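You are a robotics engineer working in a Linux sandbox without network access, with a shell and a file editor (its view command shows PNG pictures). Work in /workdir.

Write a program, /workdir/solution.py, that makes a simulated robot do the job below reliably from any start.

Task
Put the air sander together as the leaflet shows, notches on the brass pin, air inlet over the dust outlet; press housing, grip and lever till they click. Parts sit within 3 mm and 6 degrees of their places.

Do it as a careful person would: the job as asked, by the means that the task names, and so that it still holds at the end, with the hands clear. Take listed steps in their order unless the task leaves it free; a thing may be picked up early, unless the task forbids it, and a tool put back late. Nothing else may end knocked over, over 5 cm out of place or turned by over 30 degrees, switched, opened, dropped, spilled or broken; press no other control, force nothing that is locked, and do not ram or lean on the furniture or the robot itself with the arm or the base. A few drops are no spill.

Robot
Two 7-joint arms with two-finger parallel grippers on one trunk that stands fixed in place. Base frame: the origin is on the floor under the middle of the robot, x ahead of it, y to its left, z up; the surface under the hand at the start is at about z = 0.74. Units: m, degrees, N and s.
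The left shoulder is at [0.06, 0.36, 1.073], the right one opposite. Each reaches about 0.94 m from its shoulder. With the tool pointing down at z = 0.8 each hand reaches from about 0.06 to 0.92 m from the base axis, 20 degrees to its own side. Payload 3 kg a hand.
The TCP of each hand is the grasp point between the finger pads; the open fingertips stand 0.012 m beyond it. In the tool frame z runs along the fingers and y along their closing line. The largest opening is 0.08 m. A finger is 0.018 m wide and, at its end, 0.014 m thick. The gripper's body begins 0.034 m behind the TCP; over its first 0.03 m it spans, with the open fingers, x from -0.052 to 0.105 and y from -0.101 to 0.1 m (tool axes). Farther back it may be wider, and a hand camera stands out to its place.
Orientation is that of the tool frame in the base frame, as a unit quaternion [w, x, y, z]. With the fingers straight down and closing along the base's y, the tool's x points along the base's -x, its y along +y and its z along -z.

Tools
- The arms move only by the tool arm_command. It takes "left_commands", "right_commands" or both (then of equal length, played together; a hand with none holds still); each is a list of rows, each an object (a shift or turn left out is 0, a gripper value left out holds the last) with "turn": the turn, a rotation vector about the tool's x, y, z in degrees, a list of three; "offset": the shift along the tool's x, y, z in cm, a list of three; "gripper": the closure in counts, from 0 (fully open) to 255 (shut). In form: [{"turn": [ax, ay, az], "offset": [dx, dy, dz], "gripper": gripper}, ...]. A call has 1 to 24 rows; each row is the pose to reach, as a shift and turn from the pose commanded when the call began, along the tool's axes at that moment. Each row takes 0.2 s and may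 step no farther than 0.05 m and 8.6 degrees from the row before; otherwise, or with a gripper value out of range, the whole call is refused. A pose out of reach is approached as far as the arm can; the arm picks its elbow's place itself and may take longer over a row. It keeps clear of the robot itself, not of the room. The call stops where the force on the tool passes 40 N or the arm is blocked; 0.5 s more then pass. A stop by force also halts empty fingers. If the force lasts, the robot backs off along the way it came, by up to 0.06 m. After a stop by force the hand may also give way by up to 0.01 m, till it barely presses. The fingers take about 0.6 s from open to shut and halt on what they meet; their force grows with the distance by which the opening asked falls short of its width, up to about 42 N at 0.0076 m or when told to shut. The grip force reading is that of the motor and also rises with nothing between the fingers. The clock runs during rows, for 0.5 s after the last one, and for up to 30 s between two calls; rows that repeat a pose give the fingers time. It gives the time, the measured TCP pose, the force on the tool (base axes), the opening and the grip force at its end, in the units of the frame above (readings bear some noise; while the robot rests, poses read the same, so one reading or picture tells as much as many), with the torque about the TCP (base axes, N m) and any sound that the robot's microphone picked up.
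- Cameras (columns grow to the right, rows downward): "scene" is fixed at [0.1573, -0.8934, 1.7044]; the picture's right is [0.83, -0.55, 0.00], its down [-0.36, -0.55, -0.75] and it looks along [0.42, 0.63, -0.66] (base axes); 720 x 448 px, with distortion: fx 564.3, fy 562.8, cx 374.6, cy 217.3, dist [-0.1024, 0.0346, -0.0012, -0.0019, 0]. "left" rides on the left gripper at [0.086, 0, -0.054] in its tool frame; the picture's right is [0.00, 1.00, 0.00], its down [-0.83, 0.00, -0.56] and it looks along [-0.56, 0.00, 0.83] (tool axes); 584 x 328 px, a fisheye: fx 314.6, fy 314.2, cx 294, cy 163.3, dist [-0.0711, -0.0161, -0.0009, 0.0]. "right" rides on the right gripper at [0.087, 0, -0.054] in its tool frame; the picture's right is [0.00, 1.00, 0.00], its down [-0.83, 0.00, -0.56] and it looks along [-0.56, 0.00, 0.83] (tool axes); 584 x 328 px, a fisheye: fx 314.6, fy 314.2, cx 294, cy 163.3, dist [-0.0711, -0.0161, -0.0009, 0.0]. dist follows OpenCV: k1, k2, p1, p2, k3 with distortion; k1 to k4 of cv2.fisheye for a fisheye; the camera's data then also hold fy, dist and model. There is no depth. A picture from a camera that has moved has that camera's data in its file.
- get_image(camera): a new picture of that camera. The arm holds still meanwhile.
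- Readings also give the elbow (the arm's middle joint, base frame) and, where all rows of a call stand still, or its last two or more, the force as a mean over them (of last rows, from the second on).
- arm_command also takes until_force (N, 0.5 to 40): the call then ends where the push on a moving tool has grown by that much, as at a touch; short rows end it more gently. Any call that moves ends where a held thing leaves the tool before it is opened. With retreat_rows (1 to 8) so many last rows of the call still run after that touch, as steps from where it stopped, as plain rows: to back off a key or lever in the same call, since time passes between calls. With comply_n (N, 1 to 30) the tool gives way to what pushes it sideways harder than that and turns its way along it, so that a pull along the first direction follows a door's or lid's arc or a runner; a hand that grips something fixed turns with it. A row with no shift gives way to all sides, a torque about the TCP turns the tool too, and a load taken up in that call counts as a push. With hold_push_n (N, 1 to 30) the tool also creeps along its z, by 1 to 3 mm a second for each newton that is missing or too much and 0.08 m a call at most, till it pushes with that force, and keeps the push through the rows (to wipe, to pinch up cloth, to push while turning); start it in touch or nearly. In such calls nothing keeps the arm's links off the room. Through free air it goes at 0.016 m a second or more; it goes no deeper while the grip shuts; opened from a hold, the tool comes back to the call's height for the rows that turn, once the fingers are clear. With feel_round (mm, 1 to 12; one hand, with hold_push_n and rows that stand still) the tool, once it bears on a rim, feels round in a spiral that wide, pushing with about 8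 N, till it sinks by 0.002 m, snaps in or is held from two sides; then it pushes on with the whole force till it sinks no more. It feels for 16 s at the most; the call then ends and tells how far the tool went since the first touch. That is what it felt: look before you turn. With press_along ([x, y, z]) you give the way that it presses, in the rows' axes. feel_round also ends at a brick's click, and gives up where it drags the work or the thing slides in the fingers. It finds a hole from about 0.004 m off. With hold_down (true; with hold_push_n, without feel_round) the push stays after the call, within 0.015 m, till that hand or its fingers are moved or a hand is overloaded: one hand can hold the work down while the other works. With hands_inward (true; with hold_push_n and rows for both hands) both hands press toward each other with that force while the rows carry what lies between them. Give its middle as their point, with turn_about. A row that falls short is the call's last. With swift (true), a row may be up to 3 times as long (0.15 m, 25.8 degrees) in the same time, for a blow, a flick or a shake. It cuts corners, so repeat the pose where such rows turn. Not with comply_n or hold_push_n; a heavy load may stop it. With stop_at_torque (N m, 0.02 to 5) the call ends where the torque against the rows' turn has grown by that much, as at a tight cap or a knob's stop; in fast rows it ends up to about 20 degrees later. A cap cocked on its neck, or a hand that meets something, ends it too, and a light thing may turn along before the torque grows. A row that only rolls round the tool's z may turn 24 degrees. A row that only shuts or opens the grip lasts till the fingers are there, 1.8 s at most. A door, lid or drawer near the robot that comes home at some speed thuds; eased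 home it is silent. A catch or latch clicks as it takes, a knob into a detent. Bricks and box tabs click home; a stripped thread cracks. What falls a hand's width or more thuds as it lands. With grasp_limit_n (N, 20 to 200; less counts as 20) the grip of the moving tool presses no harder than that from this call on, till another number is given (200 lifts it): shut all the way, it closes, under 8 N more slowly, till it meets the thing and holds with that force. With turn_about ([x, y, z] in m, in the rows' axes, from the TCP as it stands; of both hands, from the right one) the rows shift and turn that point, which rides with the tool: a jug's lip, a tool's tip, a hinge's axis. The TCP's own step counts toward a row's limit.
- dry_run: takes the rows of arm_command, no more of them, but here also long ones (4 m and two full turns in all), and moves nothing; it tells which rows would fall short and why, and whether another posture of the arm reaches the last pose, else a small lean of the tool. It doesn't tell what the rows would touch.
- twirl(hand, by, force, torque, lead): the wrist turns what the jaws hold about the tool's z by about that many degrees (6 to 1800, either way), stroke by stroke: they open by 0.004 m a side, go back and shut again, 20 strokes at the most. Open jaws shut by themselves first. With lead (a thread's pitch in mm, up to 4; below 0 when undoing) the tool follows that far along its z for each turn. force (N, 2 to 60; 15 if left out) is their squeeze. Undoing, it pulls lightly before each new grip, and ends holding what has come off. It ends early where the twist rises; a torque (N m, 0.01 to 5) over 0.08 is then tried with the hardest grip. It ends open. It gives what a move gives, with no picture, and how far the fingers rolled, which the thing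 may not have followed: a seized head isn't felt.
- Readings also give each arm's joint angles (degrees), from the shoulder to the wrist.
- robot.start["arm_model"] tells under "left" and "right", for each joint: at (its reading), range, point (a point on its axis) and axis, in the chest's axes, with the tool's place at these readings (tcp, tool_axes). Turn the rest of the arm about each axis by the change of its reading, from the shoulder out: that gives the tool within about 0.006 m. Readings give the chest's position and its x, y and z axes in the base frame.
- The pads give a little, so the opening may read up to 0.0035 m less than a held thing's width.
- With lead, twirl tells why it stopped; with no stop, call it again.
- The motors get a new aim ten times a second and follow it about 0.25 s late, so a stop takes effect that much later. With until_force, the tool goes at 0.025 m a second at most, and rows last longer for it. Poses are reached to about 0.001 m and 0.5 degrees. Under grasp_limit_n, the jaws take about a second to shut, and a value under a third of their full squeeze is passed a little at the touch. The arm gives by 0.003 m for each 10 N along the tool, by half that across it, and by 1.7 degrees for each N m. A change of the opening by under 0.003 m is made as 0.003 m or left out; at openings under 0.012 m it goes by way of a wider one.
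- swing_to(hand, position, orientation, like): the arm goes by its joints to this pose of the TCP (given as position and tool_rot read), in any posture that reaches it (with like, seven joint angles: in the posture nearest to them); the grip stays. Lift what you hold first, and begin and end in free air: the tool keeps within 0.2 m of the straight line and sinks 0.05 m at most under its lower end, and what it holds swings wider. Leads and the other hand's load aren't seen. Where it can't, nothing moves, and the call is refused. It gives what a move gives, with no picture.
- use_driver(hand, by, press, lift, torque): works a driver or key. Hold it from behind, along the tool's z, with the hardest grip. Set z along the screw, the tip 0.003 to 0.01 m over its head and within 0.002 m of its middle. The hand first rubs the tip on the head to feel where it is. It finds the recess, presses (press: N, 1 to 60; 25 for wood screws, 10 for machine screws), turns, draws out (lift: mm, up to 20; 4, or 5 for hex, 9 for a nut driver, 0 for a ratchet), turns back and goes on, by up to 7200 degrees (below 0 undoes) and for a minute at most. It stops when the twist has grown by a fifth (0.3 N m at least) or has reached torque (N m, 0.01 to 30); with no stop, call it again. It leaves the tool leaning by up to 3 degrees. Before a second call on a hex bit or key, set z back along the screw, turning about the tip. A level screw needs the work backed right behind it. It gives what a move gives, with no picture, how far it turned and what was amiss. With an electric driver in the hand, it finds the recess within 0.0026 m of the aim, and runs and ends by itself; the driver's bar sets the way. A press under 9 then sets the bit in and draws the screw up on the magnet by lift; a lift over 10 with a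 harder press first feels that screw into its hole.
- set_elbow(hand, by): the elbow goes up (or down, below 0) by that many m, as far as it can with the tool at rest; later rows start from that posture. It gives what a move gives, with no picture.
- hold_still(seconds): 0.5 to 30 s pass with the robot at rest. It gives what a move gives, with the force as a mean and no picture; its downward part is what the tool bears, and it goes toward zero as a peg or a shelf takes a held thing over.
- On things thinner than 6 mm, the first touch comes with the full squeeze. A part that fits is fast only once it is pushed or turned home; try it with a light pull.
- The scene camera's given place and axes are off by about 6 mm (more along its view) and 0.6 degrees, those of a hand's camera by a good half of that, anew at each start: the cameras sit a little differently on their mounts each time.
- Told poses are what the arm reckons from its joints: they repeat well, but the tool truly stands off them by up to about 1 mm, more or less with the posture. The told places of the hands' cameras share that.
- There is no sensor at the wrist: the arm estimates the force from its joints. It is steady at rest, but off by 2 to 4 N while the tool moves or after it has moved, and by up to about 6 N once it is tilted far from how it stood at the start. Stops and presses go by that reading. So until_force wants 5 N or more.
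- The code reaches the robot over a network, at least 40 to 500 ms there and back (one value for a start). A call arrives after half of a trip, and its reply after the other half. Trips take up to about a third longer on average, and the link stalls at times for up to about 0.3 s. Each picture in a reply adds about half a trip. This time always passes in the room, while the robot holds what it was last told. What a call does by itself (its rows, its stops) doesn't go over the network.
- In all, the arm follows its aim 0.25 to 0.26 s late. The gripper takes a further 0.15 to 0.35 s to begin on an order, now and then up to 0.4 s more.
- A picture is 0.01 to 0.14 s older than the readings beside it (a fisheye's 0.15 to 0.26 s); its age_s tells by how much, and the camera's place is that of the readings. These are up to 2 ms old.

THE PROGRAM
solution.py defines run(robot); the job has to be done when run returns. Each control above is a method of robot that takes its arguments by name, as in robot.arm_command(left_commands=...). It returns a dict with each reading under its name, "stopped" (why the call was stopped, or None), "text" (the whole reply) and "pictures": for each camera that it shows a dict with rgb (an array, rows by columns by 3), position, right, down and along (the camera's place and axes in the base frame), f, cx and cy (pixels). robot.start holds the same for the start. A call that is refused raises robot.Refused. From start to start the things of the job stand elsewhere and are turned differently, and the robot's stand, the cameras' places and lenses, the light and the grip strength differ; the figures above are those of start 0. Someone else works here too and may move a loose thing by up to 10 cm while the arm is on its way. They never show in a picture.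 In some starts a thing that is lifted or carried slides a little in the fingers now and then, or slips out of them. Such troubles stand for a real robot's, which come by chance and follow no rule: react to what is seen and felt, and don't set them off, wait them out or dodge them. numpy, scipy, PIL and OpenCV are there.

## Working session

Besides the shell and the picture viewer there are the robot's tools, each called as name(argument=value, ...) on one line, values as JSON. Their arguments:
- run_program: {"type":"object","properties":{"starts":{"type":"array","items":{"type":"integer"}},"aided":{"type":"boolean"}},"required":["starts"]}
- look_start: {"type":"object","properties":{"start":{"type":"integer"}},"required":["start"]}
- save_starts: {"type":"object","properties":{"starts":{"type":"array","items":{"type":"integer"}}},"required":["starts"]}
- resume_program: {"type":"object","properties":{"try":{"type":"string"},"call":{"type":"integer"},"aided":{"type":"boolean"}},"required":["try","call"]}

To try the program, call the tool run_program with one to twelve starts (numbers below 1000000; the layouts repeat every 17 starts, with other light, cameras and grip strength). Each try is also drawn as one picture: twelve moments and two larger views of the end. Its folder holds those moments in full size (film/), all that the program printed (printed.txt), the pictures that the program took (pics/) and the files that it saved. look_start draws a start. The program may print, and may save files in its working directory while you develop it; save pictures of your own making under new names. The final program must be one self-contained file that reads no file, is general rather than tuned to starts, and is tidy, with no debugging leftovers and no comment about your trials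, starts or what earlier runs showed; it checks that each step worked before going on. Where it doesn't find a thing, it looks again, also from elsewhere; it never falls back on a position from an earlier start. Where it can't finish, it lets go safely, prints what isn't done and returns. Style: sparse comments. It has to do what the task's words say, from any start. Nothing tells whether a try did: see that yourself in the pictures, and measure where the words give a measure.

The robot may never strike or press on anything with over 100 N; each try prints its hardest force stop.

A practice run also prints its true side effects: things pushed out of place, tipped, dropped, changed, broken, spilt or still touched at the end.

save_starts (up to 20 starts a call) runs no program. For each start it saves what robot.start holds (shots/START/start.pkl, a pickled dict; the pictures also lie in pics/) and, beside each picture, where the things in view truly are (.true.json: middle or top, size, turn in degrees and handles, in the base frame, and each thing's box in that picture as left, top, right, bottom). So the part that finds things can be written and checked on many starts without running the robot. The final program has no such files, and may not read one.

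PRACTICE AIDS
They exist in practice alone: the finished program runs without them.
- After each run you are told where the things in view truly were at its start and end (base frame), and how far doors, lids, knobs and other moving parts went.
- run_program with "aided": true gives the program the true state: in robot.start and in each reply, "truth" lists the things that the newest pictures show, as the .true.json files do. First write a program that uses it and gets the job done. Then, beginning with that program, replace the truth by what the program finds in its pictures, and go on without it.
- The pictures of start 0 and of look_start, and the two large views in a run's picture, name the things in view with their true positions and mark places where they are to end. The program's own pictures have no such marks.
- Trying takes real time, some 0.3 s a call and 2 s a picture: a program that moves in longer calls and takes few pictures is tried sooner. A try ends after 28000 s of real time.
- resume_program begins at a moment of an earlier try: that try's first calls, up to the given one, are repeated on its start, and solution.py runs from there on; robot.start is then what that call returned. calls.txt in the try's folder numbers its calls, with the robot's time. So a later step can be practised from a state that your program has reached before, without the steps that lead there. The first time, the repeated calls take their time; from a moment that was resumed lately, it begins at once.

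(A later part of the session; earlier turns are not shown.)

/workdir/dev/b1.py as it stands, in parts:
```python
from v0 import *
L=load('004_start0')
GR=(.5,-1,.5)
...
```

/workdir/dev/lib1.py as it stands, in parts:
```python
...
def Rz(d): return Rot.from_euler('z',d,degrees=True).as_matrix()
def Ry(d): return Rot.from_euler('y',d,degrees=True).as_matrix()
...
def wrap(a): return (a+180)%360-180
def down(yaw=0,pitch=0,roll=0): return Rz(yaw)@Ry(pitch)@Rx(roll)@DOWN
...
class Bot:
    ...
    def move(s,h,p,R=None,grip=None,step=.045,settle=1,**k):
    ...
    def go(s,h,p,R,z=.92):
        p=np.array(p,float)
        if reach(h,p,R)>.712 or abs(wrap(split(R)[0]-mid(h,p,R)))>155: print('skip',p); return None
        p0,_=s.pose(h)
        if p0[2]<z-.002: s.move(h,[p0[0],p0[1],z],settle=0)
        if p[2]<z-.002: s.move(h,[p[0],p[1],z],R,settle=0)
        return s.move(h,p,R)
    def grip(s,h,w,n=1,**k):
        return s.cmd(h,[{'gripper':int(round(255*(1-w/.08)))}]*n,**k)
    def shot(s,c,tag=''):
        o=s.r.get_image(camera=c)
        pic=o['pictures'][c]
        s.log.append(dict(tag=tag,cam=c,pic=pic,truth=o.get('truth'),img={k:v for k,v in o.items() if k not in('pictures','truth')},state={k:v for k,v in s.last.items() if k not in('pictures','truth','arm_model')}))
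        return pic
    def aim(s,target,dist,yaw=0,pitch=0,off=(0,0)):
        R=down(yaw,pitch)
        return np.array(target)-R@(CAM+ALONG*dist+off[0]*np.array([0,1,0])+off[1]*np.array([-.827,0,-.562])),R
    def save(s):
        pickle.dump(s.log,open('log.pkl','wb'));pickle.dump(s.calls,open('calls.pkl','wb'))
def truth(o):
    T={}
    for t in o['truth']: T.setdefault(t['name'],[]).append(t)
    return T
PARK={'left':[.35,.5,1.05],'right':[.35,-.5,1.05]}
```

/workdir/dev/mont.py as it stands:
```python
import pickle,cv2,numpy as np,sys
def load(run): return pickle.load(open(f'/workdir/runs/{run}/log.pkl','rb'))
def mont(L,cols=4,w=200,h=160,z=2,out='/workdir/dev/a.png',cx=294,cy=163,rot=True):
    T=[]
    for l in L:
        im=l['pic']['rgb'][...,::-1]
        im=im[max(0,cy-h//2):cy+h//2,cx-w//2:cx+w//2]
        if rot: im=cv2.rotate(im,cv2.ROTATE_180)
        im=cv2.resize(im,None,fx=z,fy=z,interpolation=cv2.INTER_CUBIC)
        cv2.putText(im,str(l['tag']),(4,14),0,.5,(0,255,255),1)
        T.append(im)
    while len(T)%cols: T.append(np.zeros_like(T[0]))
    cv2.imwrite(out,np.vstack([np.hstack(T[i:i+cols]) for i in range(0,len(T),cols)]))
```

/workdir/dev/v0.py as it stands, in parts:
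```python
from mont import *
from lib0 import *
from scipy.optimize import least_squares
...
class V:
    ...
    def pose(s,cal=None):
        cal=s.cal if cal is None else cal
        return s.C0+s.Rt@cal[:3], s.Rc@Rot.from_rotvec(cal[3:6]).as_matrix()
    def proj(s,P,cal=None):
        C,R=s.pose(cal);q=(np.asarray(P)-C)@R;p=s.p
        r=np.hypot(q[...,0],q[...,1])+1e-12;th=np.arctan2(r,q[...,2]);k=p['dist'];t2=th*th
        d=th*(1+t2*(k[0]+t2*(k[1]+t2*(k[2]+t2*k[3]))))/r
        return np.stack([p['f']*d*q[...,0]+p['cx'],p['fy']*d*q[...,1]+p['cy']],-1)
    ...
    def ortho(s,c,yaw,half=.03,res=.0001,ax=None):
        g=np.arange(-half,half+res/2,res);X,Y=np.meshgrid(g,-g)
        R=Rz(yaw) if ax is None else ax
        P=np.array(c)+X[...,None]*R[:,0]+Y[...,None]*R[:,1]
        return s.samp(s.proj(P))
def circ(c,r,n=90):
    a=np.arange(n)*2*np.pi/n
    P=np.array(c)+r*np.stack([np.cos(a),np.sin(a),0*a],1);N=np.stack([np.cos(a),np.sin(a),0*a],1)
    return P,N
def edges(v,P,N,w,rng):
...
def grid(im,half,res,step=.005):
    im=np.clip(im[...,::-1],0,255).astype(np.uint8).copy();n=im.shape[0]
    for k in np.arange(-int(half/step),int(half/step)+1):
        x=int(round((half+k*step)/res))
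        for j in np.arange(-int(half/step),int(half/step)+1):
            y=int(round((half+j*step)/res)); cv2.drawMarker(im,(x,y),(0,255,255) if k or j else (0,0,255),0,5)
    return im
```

View /workdir/dev/a.png

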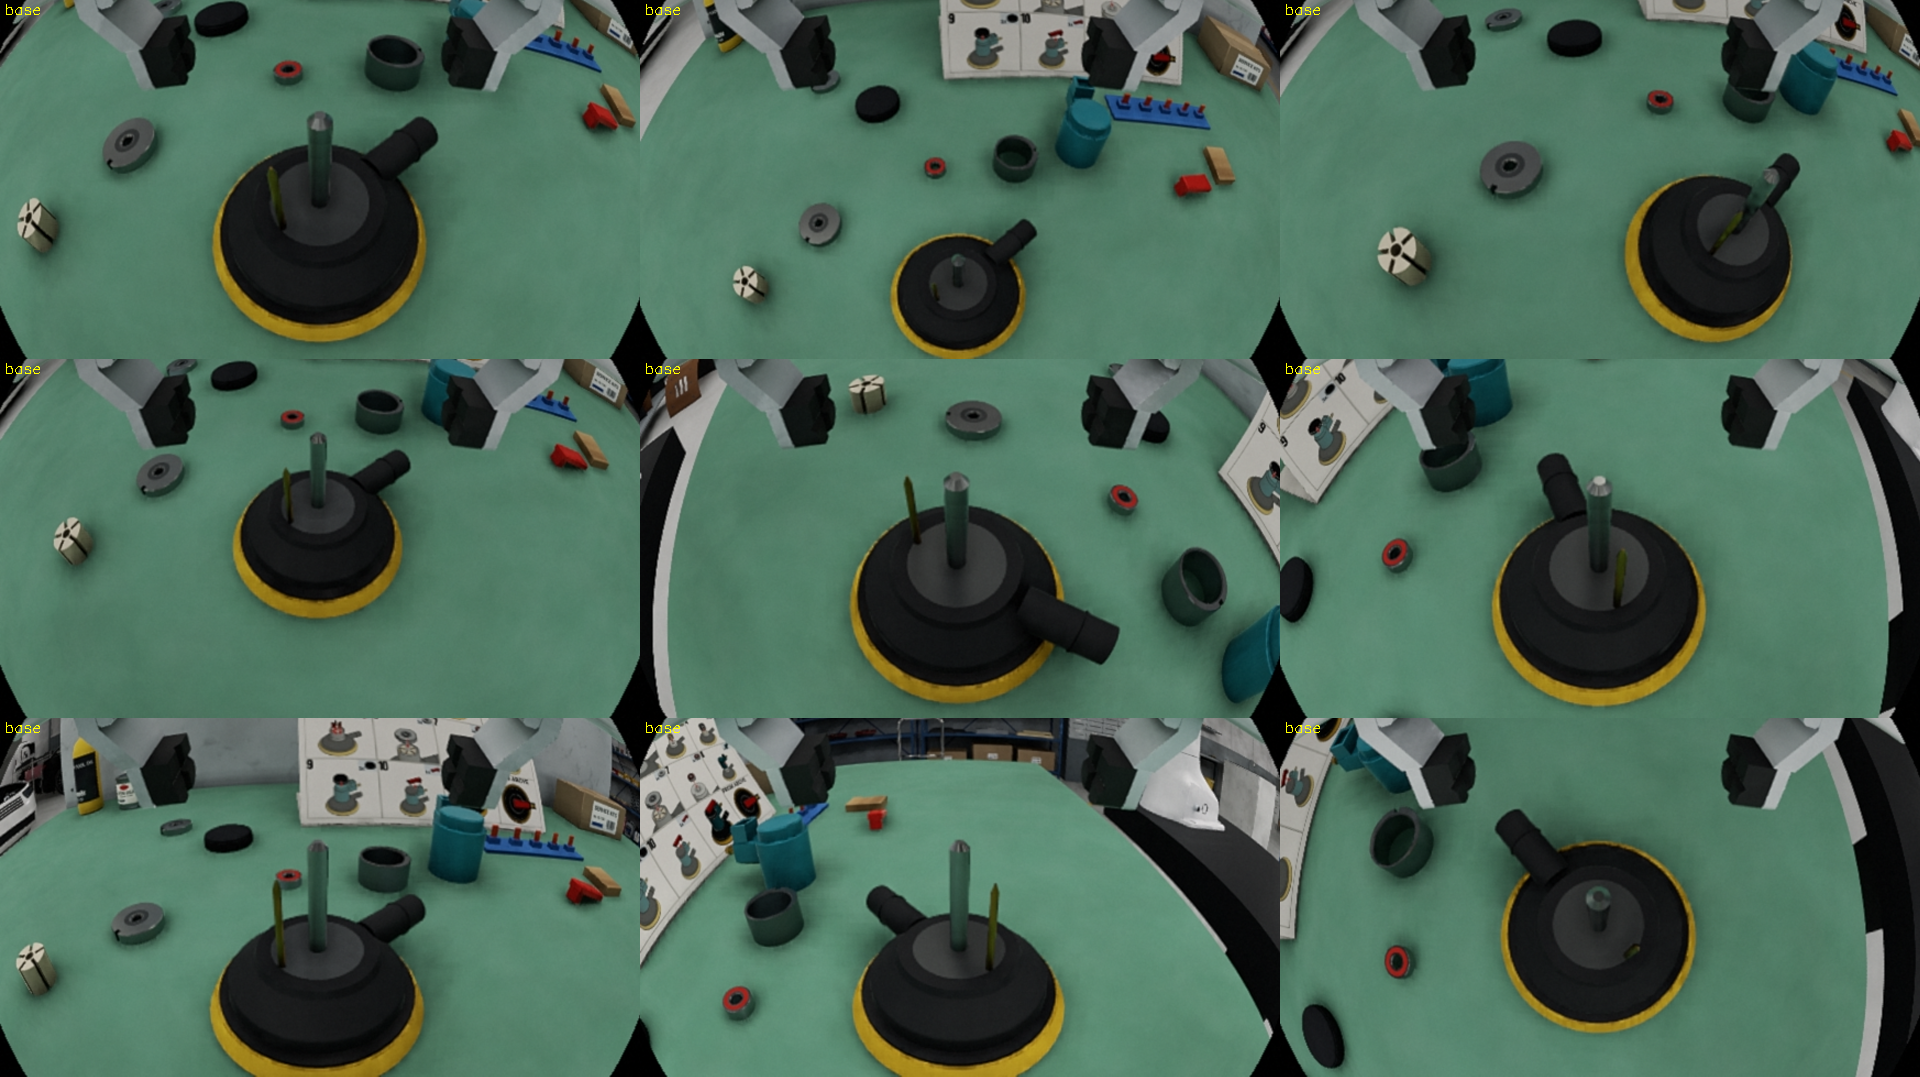

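```bash
cd /workdir/dev; cat > b2.py <<'E'
from v0 import *
import sys
YE=(1,0,-1)
for run,c0,yaw in (('005_start0',[.656,-.051],-99),('005_start3',[.507,.096],-49),('005_start9',[.531,-.077],-85)):
  L0=load(run)
  c0=np.array(c0)-(Rz(yaw)@[.0115,0,0])[:2]
  for h in('left','right'):
    L=[l for l in L0 if l['cam']==h and l['tag']=='base']
    for told in (False,True):
        Vs=[V(l,told) for l in L]
        x=np.r_[np.zeros(6),c0,.7405,.0625,.778,.024,.75,.057]
        W=[YE,(.4,.3,.3),(-.6,-.4,0)]
        def C(x,j): return circ([x[6],x[7],x[8+2*j]],x[9+2*j],120)
        for it,rng in enumerate((14,10,6,4,2,2)):
            obs=[]
            for i,v in enumerate(Vs):
                v.cal=x[:6]
                for j in range(3 if it>1 else 1):
                    P,N=C(x,j);e,n,b=edges(v,P,N,W[j],rng)
                    ok=(b>.4*np.percentile(b,70))&(e[:,1]>3)&(e[:,1]<324)
                    if j!=1:
                        d=v.pose()[0]-P; ok&=((d*N).sum(1)/d[:,2]>-.25)&(abs(wrap(np.degrees(np.arctan2(N[:,1],N[:,0]))-yaw))>30)
                    obs.append((j,i,e,n,ok))
            x0=x.copy()
            def res(x,parts=False):
                r=[(((Vs[i].proj(C(x,j)[0],x[:6])-e)*n).sum(1))[ok] for j,i,e,n,ok in obs]
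                return r if parts else np.concatenate(r+[x[:3]/.003*.5,x[3:6]/.006*.5,(x[8:]-x0[8:])*(1e3 if it>1 else 1e6)])
            r=least_squares(res,x,loss='cauchy',f_scale=.4 if it>1 else 2,x_scale=1e-3);x=r.x
        print(run,h,'told',told,'cal',(x[:3]*1000).round(2),np.degrees(x[3:6]).round(2),'med %.3f'%np.median(abs(r.fun)),((x[6:8]-c0)*1000).round(2),(x[8:]*1000).round(2))
        # per-view shifts
        out=[]
        for i,v in enumerate(Vs):
            def r1(d):
                y=x.copy();y[6:8]+=d[:2];y[8::2]+=d[2]
                return np.concatenate([(((v.proj(C(y,j)[0],x[:6])-e)*n).sum(1))[ok] for j,ii,e,n,ok in obs if ii==i])
            out.append(least_squares(r1,np.zeros(3),loss='cauchy',f_scale=.4,x_scale=1e-3).x*1000)
        print('   per view std',np.std(out,0).round(2))
        if not told:
            np.save(f'cal_{run}_{h}.npy',x)
            if run[-1]=='3': print(np.round(out,2).T)
E
time python3 b2.py
```

```text
Traceback (most recent call last):
  File "/workdir/dev/b2.py", line 22, in <module>
    d=v.pose()[0]-P; ok&=((d*N).sum(1)/d[:,2]>-.25)&(abs(wrap(np.degrees(np.arctan2(N[:,1],N[:,0]))-yaw))>30)
                                                         ^^^^
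NameError: name 'wrap' is not defined

real	0m0.676s
user	0m0.610s
sys	0m0.156s
```

```bash
cd /workdir/dev; sed -i 's/from lib0 import/from lib1 import/' v0.py; time python3 b2.py
```

```text
005_start0 left told False cal [-5.82 -1.76  5.68] [0.41 0.17 0.21] med 0.192 [-0.5   0.11] [741.38  62.57 779.74  23.6  752.14  54.82]
   per view std [0.1  0.19 0.16]
005_start0 left told True cal [-5.74 -1.34  5.76] [0.29 0.05 0.29] med 0.195 [-0.42  0.  ] [742.27  62.34 780.31  23.55 752.83  54.64]
   per view std [0.18 0.11 0.23]
005_start0 right told False cal [ 0.75 -2.87 -0.45] [-0.17  0.14  0.01] med 0.150 [-0.18 -0.34] [741.57  62.56 779.83  23.6  752.41  55.02]
   per view std [0.14 0.1  0.34]
005_start0 right told True cal [ 0.58 -2.24 -1.06] [-0.16  0.03 -0.07] med 0.162 [-0.56  1.06] [741.29  62.5  779.6   23.56 752.03  54.96]
   per view std [0.15 0.12 0.34]
005_start3 left told False cal [-3.72 -0.04  3.15] [-0.02 -0.01 -0.16] med 0.160 [-0.62 -0.07] [741.63  62.5  779.85  23.59 752.29  54.96]
   per view std [0.12 0.14 0.37]
[[-0.03  0.09  0.02 -0.01 -0.1   0.15 -0.01 -0.06 -0.11 -0.03 -0.34  0.16
  -0.07  0.12  0.13  0.15  0.07]
 [ 0.06 -0.07 -0.12  0.13  0.03 -0.06  0.24  0.1   0.11 -0.03 -0.24 -0.01
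   0.26  0.13 -0.01 -0.03 -0.24]
 [ 0.05 -0.55 -0.34 -0.25 -0.18  0.03 -0.67  0.12 -0.28  0.16 -0.57  0.16
  -0.07  0.34  0.81 -0.21  0.41]]
005_start3 left told True cal [-3.71 -0.64  2.94] [-0.    0.14 -0.28] med 0.184 [-0.76 -0.14] [741.42  62.6  779.69  23.62 752.04  55.04]
   per view std [0.29 0.18 0.48]
005_start3 right told False cal [-1.76 -1.45  1.99] [-0.23  0.    0.21] med 0.182 [-1.43  0.4 ] [741.74  62.44 780.16  23.6  752.52  54.75]
   per view std [0.16 0.15 0.2 ]
[[ 0.08  0.07 -0.04 -0.2  -0.11  0.04 -0.25  0.25 -0.31 -0.06  0.25 -0.04
   0.07  0.01]
 [ 0.16 -0.03  0.    0.12 -0.15 -0.05  0.08 -0.02  0.44 -0.01 -0.12 -0.14
  -0.02  0.1 ]
 [ 0.26 -0.35 -0.1  -0.24  0.02  0.12  0.03 -0.13 -0.37  0.11 -0.1  -0.07
   0.18  0.28]]
005_start3 right told True cal [-2.29 -1.18  1.11] [-0.09 -0.12  0.29] med 0.229 [-1.79 -0.52] [741.62  62.45 780.08  23.58 752.47  54.75]
   per view std [0.26 0.15 0.23]
005_start9 left told False cal [-0.28  2.29  2.31] [-0.17  0.26 -0.41] med 0.209 [-0.23  0.82] [741.69  62.4  779.87  23.52 752.29  54.8 ]
   per view std [0.19 0.26 0.26]
005_start9 left told True cal [0.16 2.03 2.27] [-0.38  0.36 -0.51] med 0.228 [-0.33  0.98] [742.38  62.23 780.39  23.5  752.79  54.67]
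   per view std [0.22 0.33 0.3 ]
005_start9 right told False cal [-0.89 -0.97 -6.07] [0.36 0.44 0.24] med 0.189 [-0.46  0.39] [742.06  62.24 780.09  23.41 752.8   54.76]
   per view std [0.22 0.26 0.26]
005_start9 right told True cal [-0.39 -0.85 -6.88] [0.27 0.44 0.21] med 0.174 [-1.84  0.16] [741.37  62.42 779.51  23.5  752.13  54.92]
   per view std [0.18 0.27 0.12]
real	0m16.504s
user	0m27.950s
sys	0m0.134s
```

```bash
cd /workdir/dev; cat > g1.py <<'E'
from v0 import *
L=load('004_start0');Vs=[V(l) for l in L]
for v,l in zip(Vs,L): v.cal=np.load(f'cal_005_start0_{l["cam"]}.npy')[:6]
GR=(.5,-1,.5)
def fitc(ids,c,r,w,sel=None,rngs=(8,4,2,2)):
    x=np.r_[c,r]
    for rng in rngs:
        obs=[]
        for i in ids:
            P,N=circ(x[:3],x[3]);e,n,b=edges(Vs[i],P,N,w,rng);ok=b>.3*np.median(b)
            if sel is not None: ok&=sel(Vs[i],N)
            obs.append((i,e,n,ok))
        r=least_squares(lambda x:np.concatenate([(((Vs[i].proj(circ(x[:3],x[3])[0])-e)*n).sum(1))[ok] for i,e,n,ok in obs]),x,loss='cauchy',f_scale=.4,x_scale=1e-3);x=r.x
    print((x*1000).round(2),np.median(abs(r.fun)).round(2));return x
if __name__=='__main__':
    p=fitc([0,1,2,3],[.563,.099,.75],.024,GR)
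    fitc([0,1,2,3],p[:3],.011,(-.3,-.4,-.3),rngs=(3,2,2))
    c=fitc([4,5,6,7],[.654,.23,.766],.024,GR)
    fitc([4,5,6,7],c[:3]+Rz(-79)@[.0015,0,0],.0195,(-.6,0,-.4))
    r=fitc([9,10,11],[.746,.102,.766],.017,(.5,.3,.2),lambda v,N:N@v.Rt[:,0]<.2)
    fitc([9,10,11],r[:3],.0045,(-.5,-.3,-.2),rngs=(3,2,2))
    b=fitc([13,14,15],[.737,.24,.749],.0108,(1,-.6,-.4))
    fitc([13,14,15],b[:3],.007,(-1,.6,.4))
    g=fitc([17,18,19],[.802,.321,.755],.0295,(0,-1,0),lambda v,N:N@v.Rt[:,0]<-.1)
    g=fitc([17,18,19],[.802,.321,.741],.0295,(0,-1,0),lambda v,N:N@v.Rt[:,0]>.4)
    T=[]
    for ids,x,yaw,half in(([0,2,3],p,-100,.026),([4,6,7],c,-79,.026),([9,10,11],r,-36,.02)):
        T.append(np.hstack([grid(255*(Vs[i].ortho(x[:3],yaw,half,half/260).clip(0)/255)**.6,half,half/260) for i in ids]))
    cv2.imwrite('a.png',np.vstack(T))
E
python3 g1.py
```

```text
[562.97  99.65 749.    23.95] 0.45
[562.89  99.57 749.81  11.41] 0.18
[653.74 230.43 765.09  23.89] 0.31
[654.08 228.44 764.39  19.72] 0.34
[746.03 101.91 765.12  16.97] 0.24
[745.99 102.07 765.08   4.79] 0.21
[736.84 240.34 749.    10.19] 0.29
[736.93 240.33 749.     6.74] 0.25
[801.45 321.39 754.41  28.54] 0.08
[801.46 321.49 741.25  29.56] 0.2
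```

View /workdir/dev/a.png

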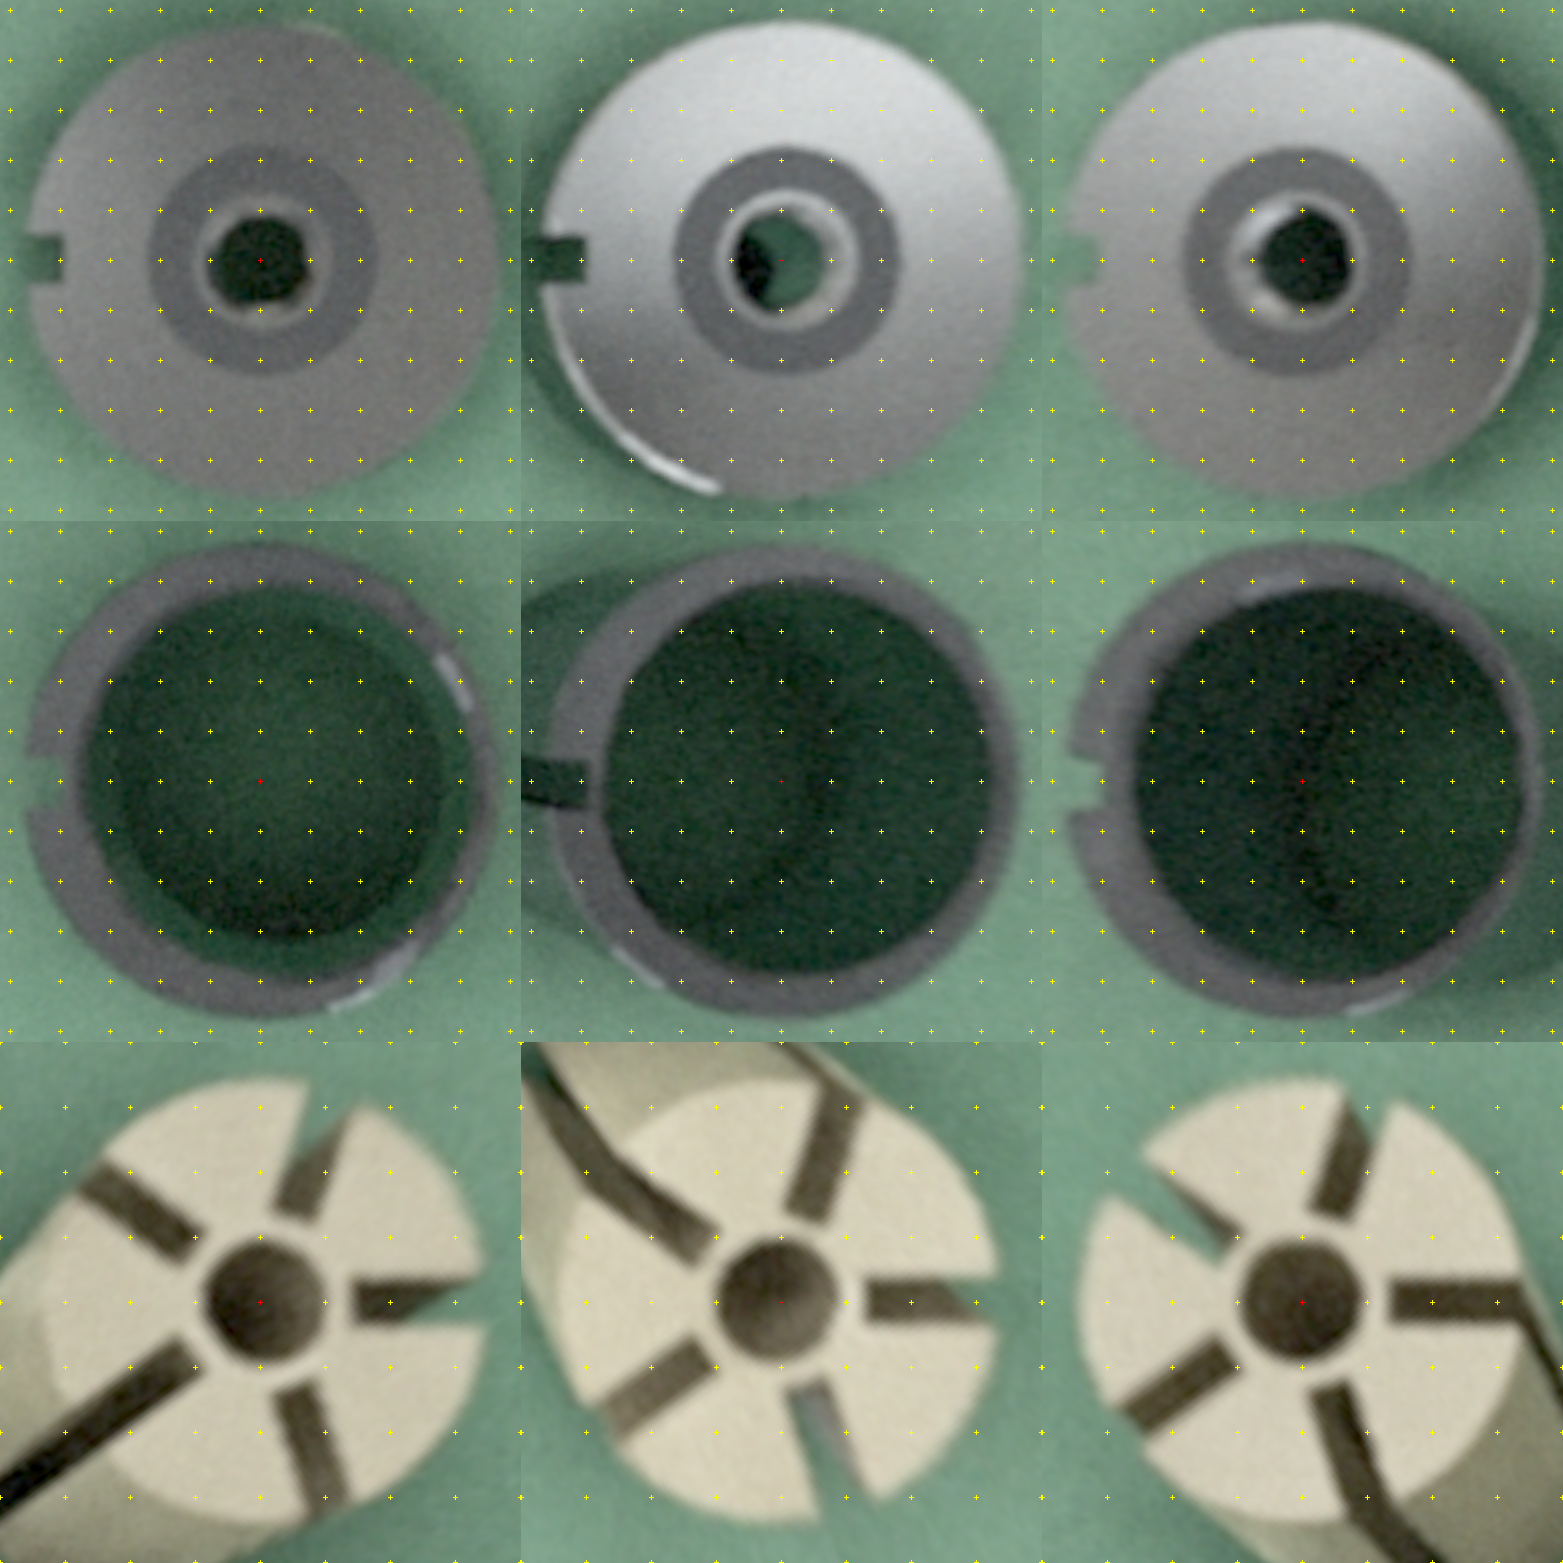

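```bash
cd /workdir/dev; cat > g2.py <<'E'
from g1 import *
def vert(yaw): # columns: horizontal, up
    return np.stack([Rz(yaw)[:,0],[0,0,1.],Rz(yaw)[:,1]],1)
def o(i,c,yaw,half,ax=None,n=260,g=.7): return grid(255*(Vs[i].ortho(c,yaw,half,half/n,ax).clip(0)/255)**g,half,half/n)
hc=np.array([.502,-.186,.808])-Rz(83)@[.0285,0,0]
h=fitc([24,25,26,27],hc,.024,(-1,0,1),lambda v,N:N@v.Rt[:,0]<-.1)
c=h[:3]+Rz(83)@[.025,0,0]
T=[np.hstack([o(i,c,83,.055) for i in(24,25,26)])]
vc=np.array([.792,-.234,.755])
T.append(np.hstack([o(37,vc,0,.02,vert(-89)),o(38,vc,-89,.02),o(39,vc+[0,0,.016],-89,.02)]))
lc=np.array([.832,-.37,.75])
T.append(np.hstack([o(30,lc+Rz(162)@[0,.013,0],0,.04,vert(162)),o(30,lc,0,.04,Rz(162)@Ry(-14)),o(29,lc+[0,0,.006],0,.04,Rz(162)@Ry(-14))]))
cv2.imwrite('a.png',np.vstack(T))
E
python3 g2.py
```

```text
[ 498.65 -214.58  803.95   23.8 ] 0.27
```

View /workdir/dev/a.png

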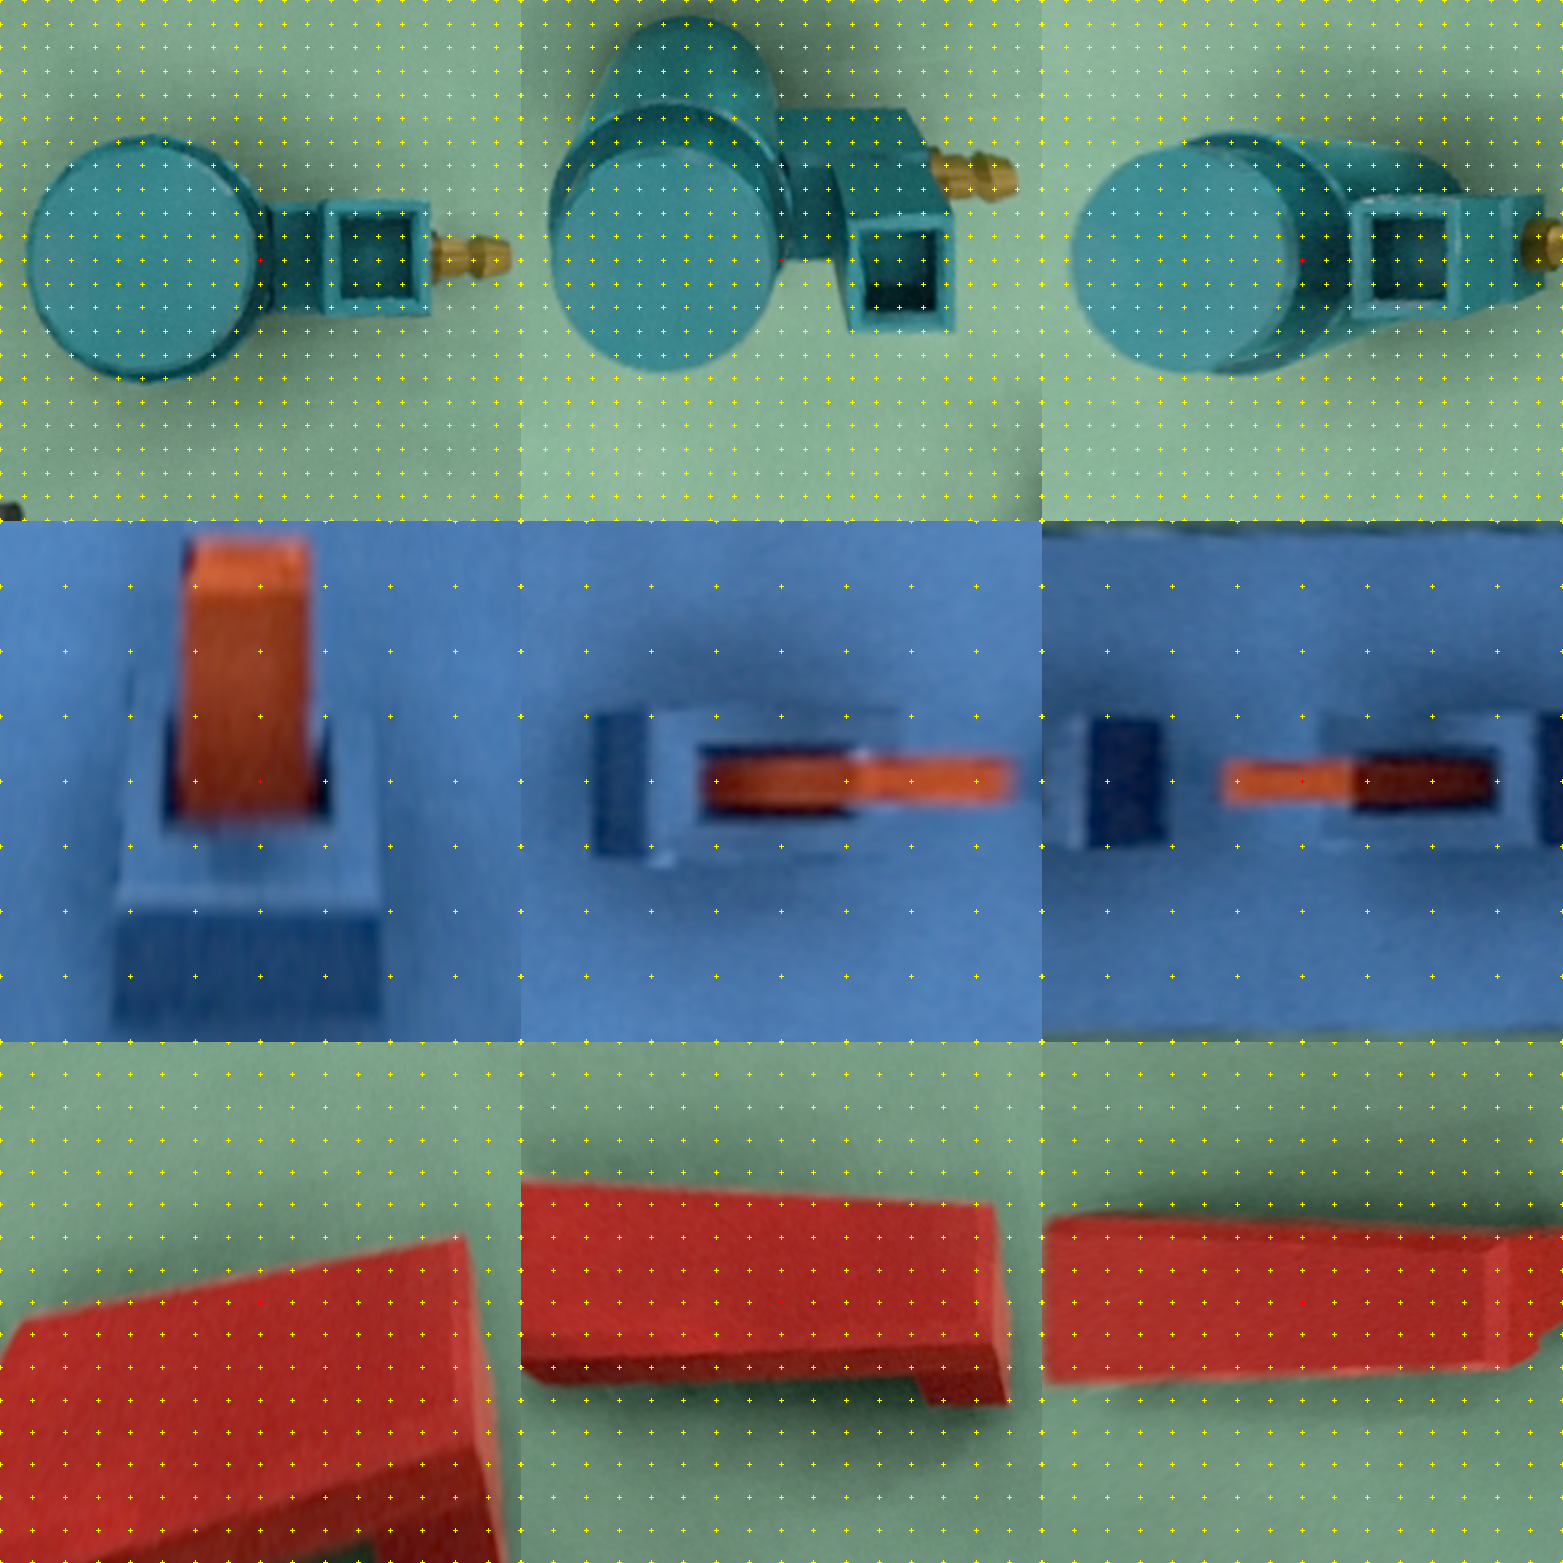

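```bash
cd /workdir/dev; cat > ex4.py <<'E'
def run(robot):
    b=Bot(robot); T=truth(robot.start)
    for h in PARK: b.move(h,PARK[h],down())
    def show(h,name,c,R,wopen,w,dz):
        o='left' if h=='right' else 'right'; sg=1 if o=='right' else -1
        b.grip(h,wopen)
        b.go(h,np.array(c)+[0,0,.05],R); b.shot(h,name+' above')
        b.move(h,c,R); b.shot(h,name+' open')
        r=b.grip(h,0,3); print(name,r[h+'_opening'],r[h+'_finger_force'],r[h+'_force'],r[h+'_position'],c)
        b.shot(h,name+' shut')
        S=np.array([.5,sg*.12,1.0])
        b.go(h,S,down(0),z=.95); b.shot(h,name+' held')
        for yaw,pitch,ty in ((0,-56,0),(0,-100,0),(sg*90,-56,0),(sg*90,-100,0)):
            b.move(h,S,down(yaw))
            p,Q=b.aim(S+[0,0,-dz],.19,sg*75,pitch)
            if b.move(o,p,Q): b.shot(o,name+' side')
        b.move(o,b.pose(o)[0]+[0,-sg*.15,.08],down(sg*30,-20))
        b.go(h,np.array(c)+[0,0,.001],R,z=.95)
        b.grip(h,wopen,2)
        b.go(h,np.array(c)+[0,0,.2],down())
        b.move(h,PARK[h],down())
    t=T['end plate'][1]; show('left','plate',t['centre'][:2]+[.754],down(t['yaw']),.07,0,.009)
    t=T['palm grip'][0]; show('left','grip',t['centre'][:2]+[.756],down(0),.08,0,.009)
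    t=T['slotted rotor'][0]; show('left','rotor',t['centre'][:2]+[.765],down(0),.06,0,.012)
    t=T['throttle lever'][0]; show('right','lever',np.array(t['centre'][:2]+[.756])+Rz(t['yaw'])@[.015,0,0],down(t['yaw'],-14),.05,0,.005)
    t=T['rotor vane'][-2]; show('right','vane',t['centre'][:2]+[.775],down(t['yaw']+180),.02,0,.015)
    t=T['sander housing'][0]; show('right','housing',np.array(t['centre'][:2]+[.788])-Rz(t['yaw'])@[.0285,0,0],down(t['yaw']),.08,0,.02)
    b.save()
E
cat lib1.py ex4.py > ../solution.py; python3 -c "
import json
for t in json.load(open('../shots/3/pics/000_scene.true.json'))['things']: print(t['name'],t['centre'],t['yaw'])"
```

```text
sander base [0.507, 0.096, 0.788] -49.0
end plate [0.799, 0.305, 0.745] -41.0
end plate [0.566, 0.25, 0.745] -25.0
motor cylinder [0.646, 0.044, 0.753] 97.0
slotted rotor [0.485, 0.319, 0.753] 104.0
rotor vane [0.751, -0.129, 0.759] -89.0
rotor vane [0.751, -0.169, 0.759] -89.0
rotor vane [0.751, -0.209, 0.759] -89.0
rotor vane [0.752, -0.249, 0.759] -89.0
rotor vane [0.752, -0.289, 0.759] -89.0
ball bearing [0.639, 0.131, 0.744] 48.0
sander housing [0.7, -0.041, 0.774] -4.0
palm grip [0.741, 0.211, 0.749] -156.0
throttle lever [0.614, -0.205, 0.746] 101.0
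lever rest [0.65, -0.285, 0.747] -90.0
vane stand [0.751, -0.209, 0.747] -89.0
```

run_program(starts=[3], aided=true)

```text
start 3: the program ran to its end; ended at 255 s after 170 calls; force stops 0; side effects: none; picture: runs/006_start3/film.png
truly, at the start (base frame, m): sander base middle [0.507, 0.096, 0.788], turned -49.0 degrees; end plate middle [0.799, 0.305, 0.745], turned -41.0 degrees; end plate middle [0.566, 0.25, 0.745], turned -25.0 degrees; motor cylinder middle [0.646, 0.044, 0.753], turned 97.0 degrees; slotted rotor middle [0.485, 0.319, 0.753], turned 104.0 degrees; rotor vane middle [0.751, -0.129, 0.759], turned -89.0 degrees; rotor vane middle [0.751, -0.169, 0.759], turned -89.0 degrees; rotor vane middle [0.751, -0.209, 0.759], turned -89.0 degrees; rotor vane middle [0.752, -0.249, 0.759], turned -89.0 degrees; rotor vane middle [0.752, -0.289, 0.759], turned -89.0 degrees; ball bearing middle [0.639, 0.131, 0.744], turned 48.0 degrees; sander housing middle [0.7, -0.041, 0.774], turned -4.0 degrees; palm grip middle [0.741, 0.211, 0.749], turned -156.0 degrees; throttle lever middle [0.614, -0.205, 0.746], turned 101.0 degrees; lever rest middle [0.65, -0.285, 0.747], turned -90.0 degrees; vane stand middle [0.751, -0.209, 0.747], turned -89.0 degrees
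truly, at the end (base frame, m): sander base middle [0.507, 0.096, 0.788], turned -49.0 degrees; end plate middle [0.799, 0.305, 0.745], turned -41.0 degrees; end plate middle [0.566, 0.249, 0.745], turned -25.0 degrees; motor cylinder middle [0.646, 0.044, 0.753], turned 97.0 degrees; slotted rotor middle [0.484, 0.319, 0.753], turned 103.0 degrees; rotor vane middle [0.751, -0.169, 0.759], turned -90.0 degrees; rotor vane middle [0.751, -0.209, 0.759], turned -90.0 degrees; rotor vane middle [0.751, -0.249, 0.759], turned -89.0 degrees; rotor vane middle [0.751, -0.289, 0.759], turned -90.0 degrees; ball bearing middle [0.639, 0.131, 0.744], turned 48.0 degrees; sander housing middle [0.7, -0.04, 0.774], turned -3.0 degrees; palm grip middle [0.741, 0.21, 0.749], turned -155.0 degrees; throttle lever middle [0.613, -0.204, 0.746], turned 101.0 degrees
plate 0.0469 32.3 [-0.3, 2.4, -0.1] [0.5657, 0.2501, 0.7543] [0.566, 0.25, 0.754]
UNREACH [0.5  0.12 1.  ] 163.6104596659652 0.4343835319548414
UNREACH [0.5  0.12 1.  ] 163.6104596659652 0.4343835319548414
grip 0.043 28.0 [-0.1, 2.4, 0.6] [0.74, 0.2107, 0.7564] [0.741, 0.211, 0.756]
UNREACH [0.5  0.12 1.  ] 163.6104596659652 0.4343835319548414
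UNREACH [0.5  0.12 1.  ] 163.6104596659652 0.4343835319548414
rotor 0.0329 33.4 [-0.6, 1.7, -0.7] [0.4851, 0.319, 0.7653] [0.485, 0.319, 0.765]
UNREACH [0.5  0.12 1.  ] 163.6104596659652 0.4343835319548414
UNREACH [0.5  0.12 1.  ] 163.6104596659652 0.4343835319548414
lever 0.0212 33.0 [-0.2, -0.9, 0.4] [0.6111, -0.1907, 0.7562] [ 0.61113787 -0.19027559  0.756     ]
UNREACH [ 0.5  -0.12  1.  ] -163.6104596659652 0.4343835319548414
UNREACH [ 0.5  -0.12  1.  ] -163.6104596659652 0.4343835319548414
vane 0.0021 32.8 [-1.5, 0.6, 2.2] [0.7519, -0.2491, 0.7751] [0.752, -0.249, 0.775]
UNREACH [ 0.5  -0.12  1.  ] -163.6104596659652 0.4343835319548414
UNREACH [ 0.5  -0.12  1.  ] -163.6104596659652 0.4343835319548414
housing 0.0573 33.5 [-1.1, -2.0, 2.1] [0.6714, -0.0393, 0.7883] [ 0.67156942 -0.03901194  0.788     ]
UNREACH [ 0.5  -0.12  1.  ] -163.6104596659652 0.4343835319548414
UNREACH [ 0.5  -0.12  1.  ] -163.6104596659652 0.4343835319548414
```

```bash
cd /workdir/dev; python3 -c "
from mont import *
L=load('006_start3')
print([ (i,l['tag']) for i,l in enumerate(L)])
S=[l for l in L if 'side' in l['tag']]
mont(S,w=200,h=170,z=1.6,cols=6)
S=[l for l in L if 'side' not in l['tag']]
mont(S,w=380,h=300,z=.8,cols=8,out='b.png',cy=178)
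"
```

```text
[(0, 'plate above'), (1, 'plate open'), (2, 'plate shut'), (3, 'plate held'), (4, 'plate side'), (5, 'plate side'), (6, 'plate side'), (7, 'plate side'), (8, 'grip above'), (9, 'grip open'), (10, 'grip shut'), (11, 'grip held'), (12, 'grip side'), (13, 'grip side'), (14, 'grip side'), (15, 'grip side'), (16, 'rotor above'), (17, 'rotor open'), (18, 'rotor shut'), (19, 'rotor held'), (20, 'rotor side'), (21, 'rotor side'), (22, 'rotor side'), (23, 'rotor side'), (24, 'lever above'), (25, 'lever open'), (26, 'lever shut'), (27, 'lever held'), (28, 'lever side'), (29, 'lever side'), (30, 'lever side'), (31, 'lever side'), (32, 'vane above'), (33, 'vane open'), (34, 'vane shut'), (35, 'vane held'), (36, 'vane side'), (37, 'vane side'), (38, 'vane side'), (39, 'vane side'), (40, 'housing above'), (41, 'housing open'), (42, 'housing shut'), (43, 'housing held'), (44, 'housing side'), (45, 'housing side'), (46, 'housing side'), (47, 'housing side')]
```

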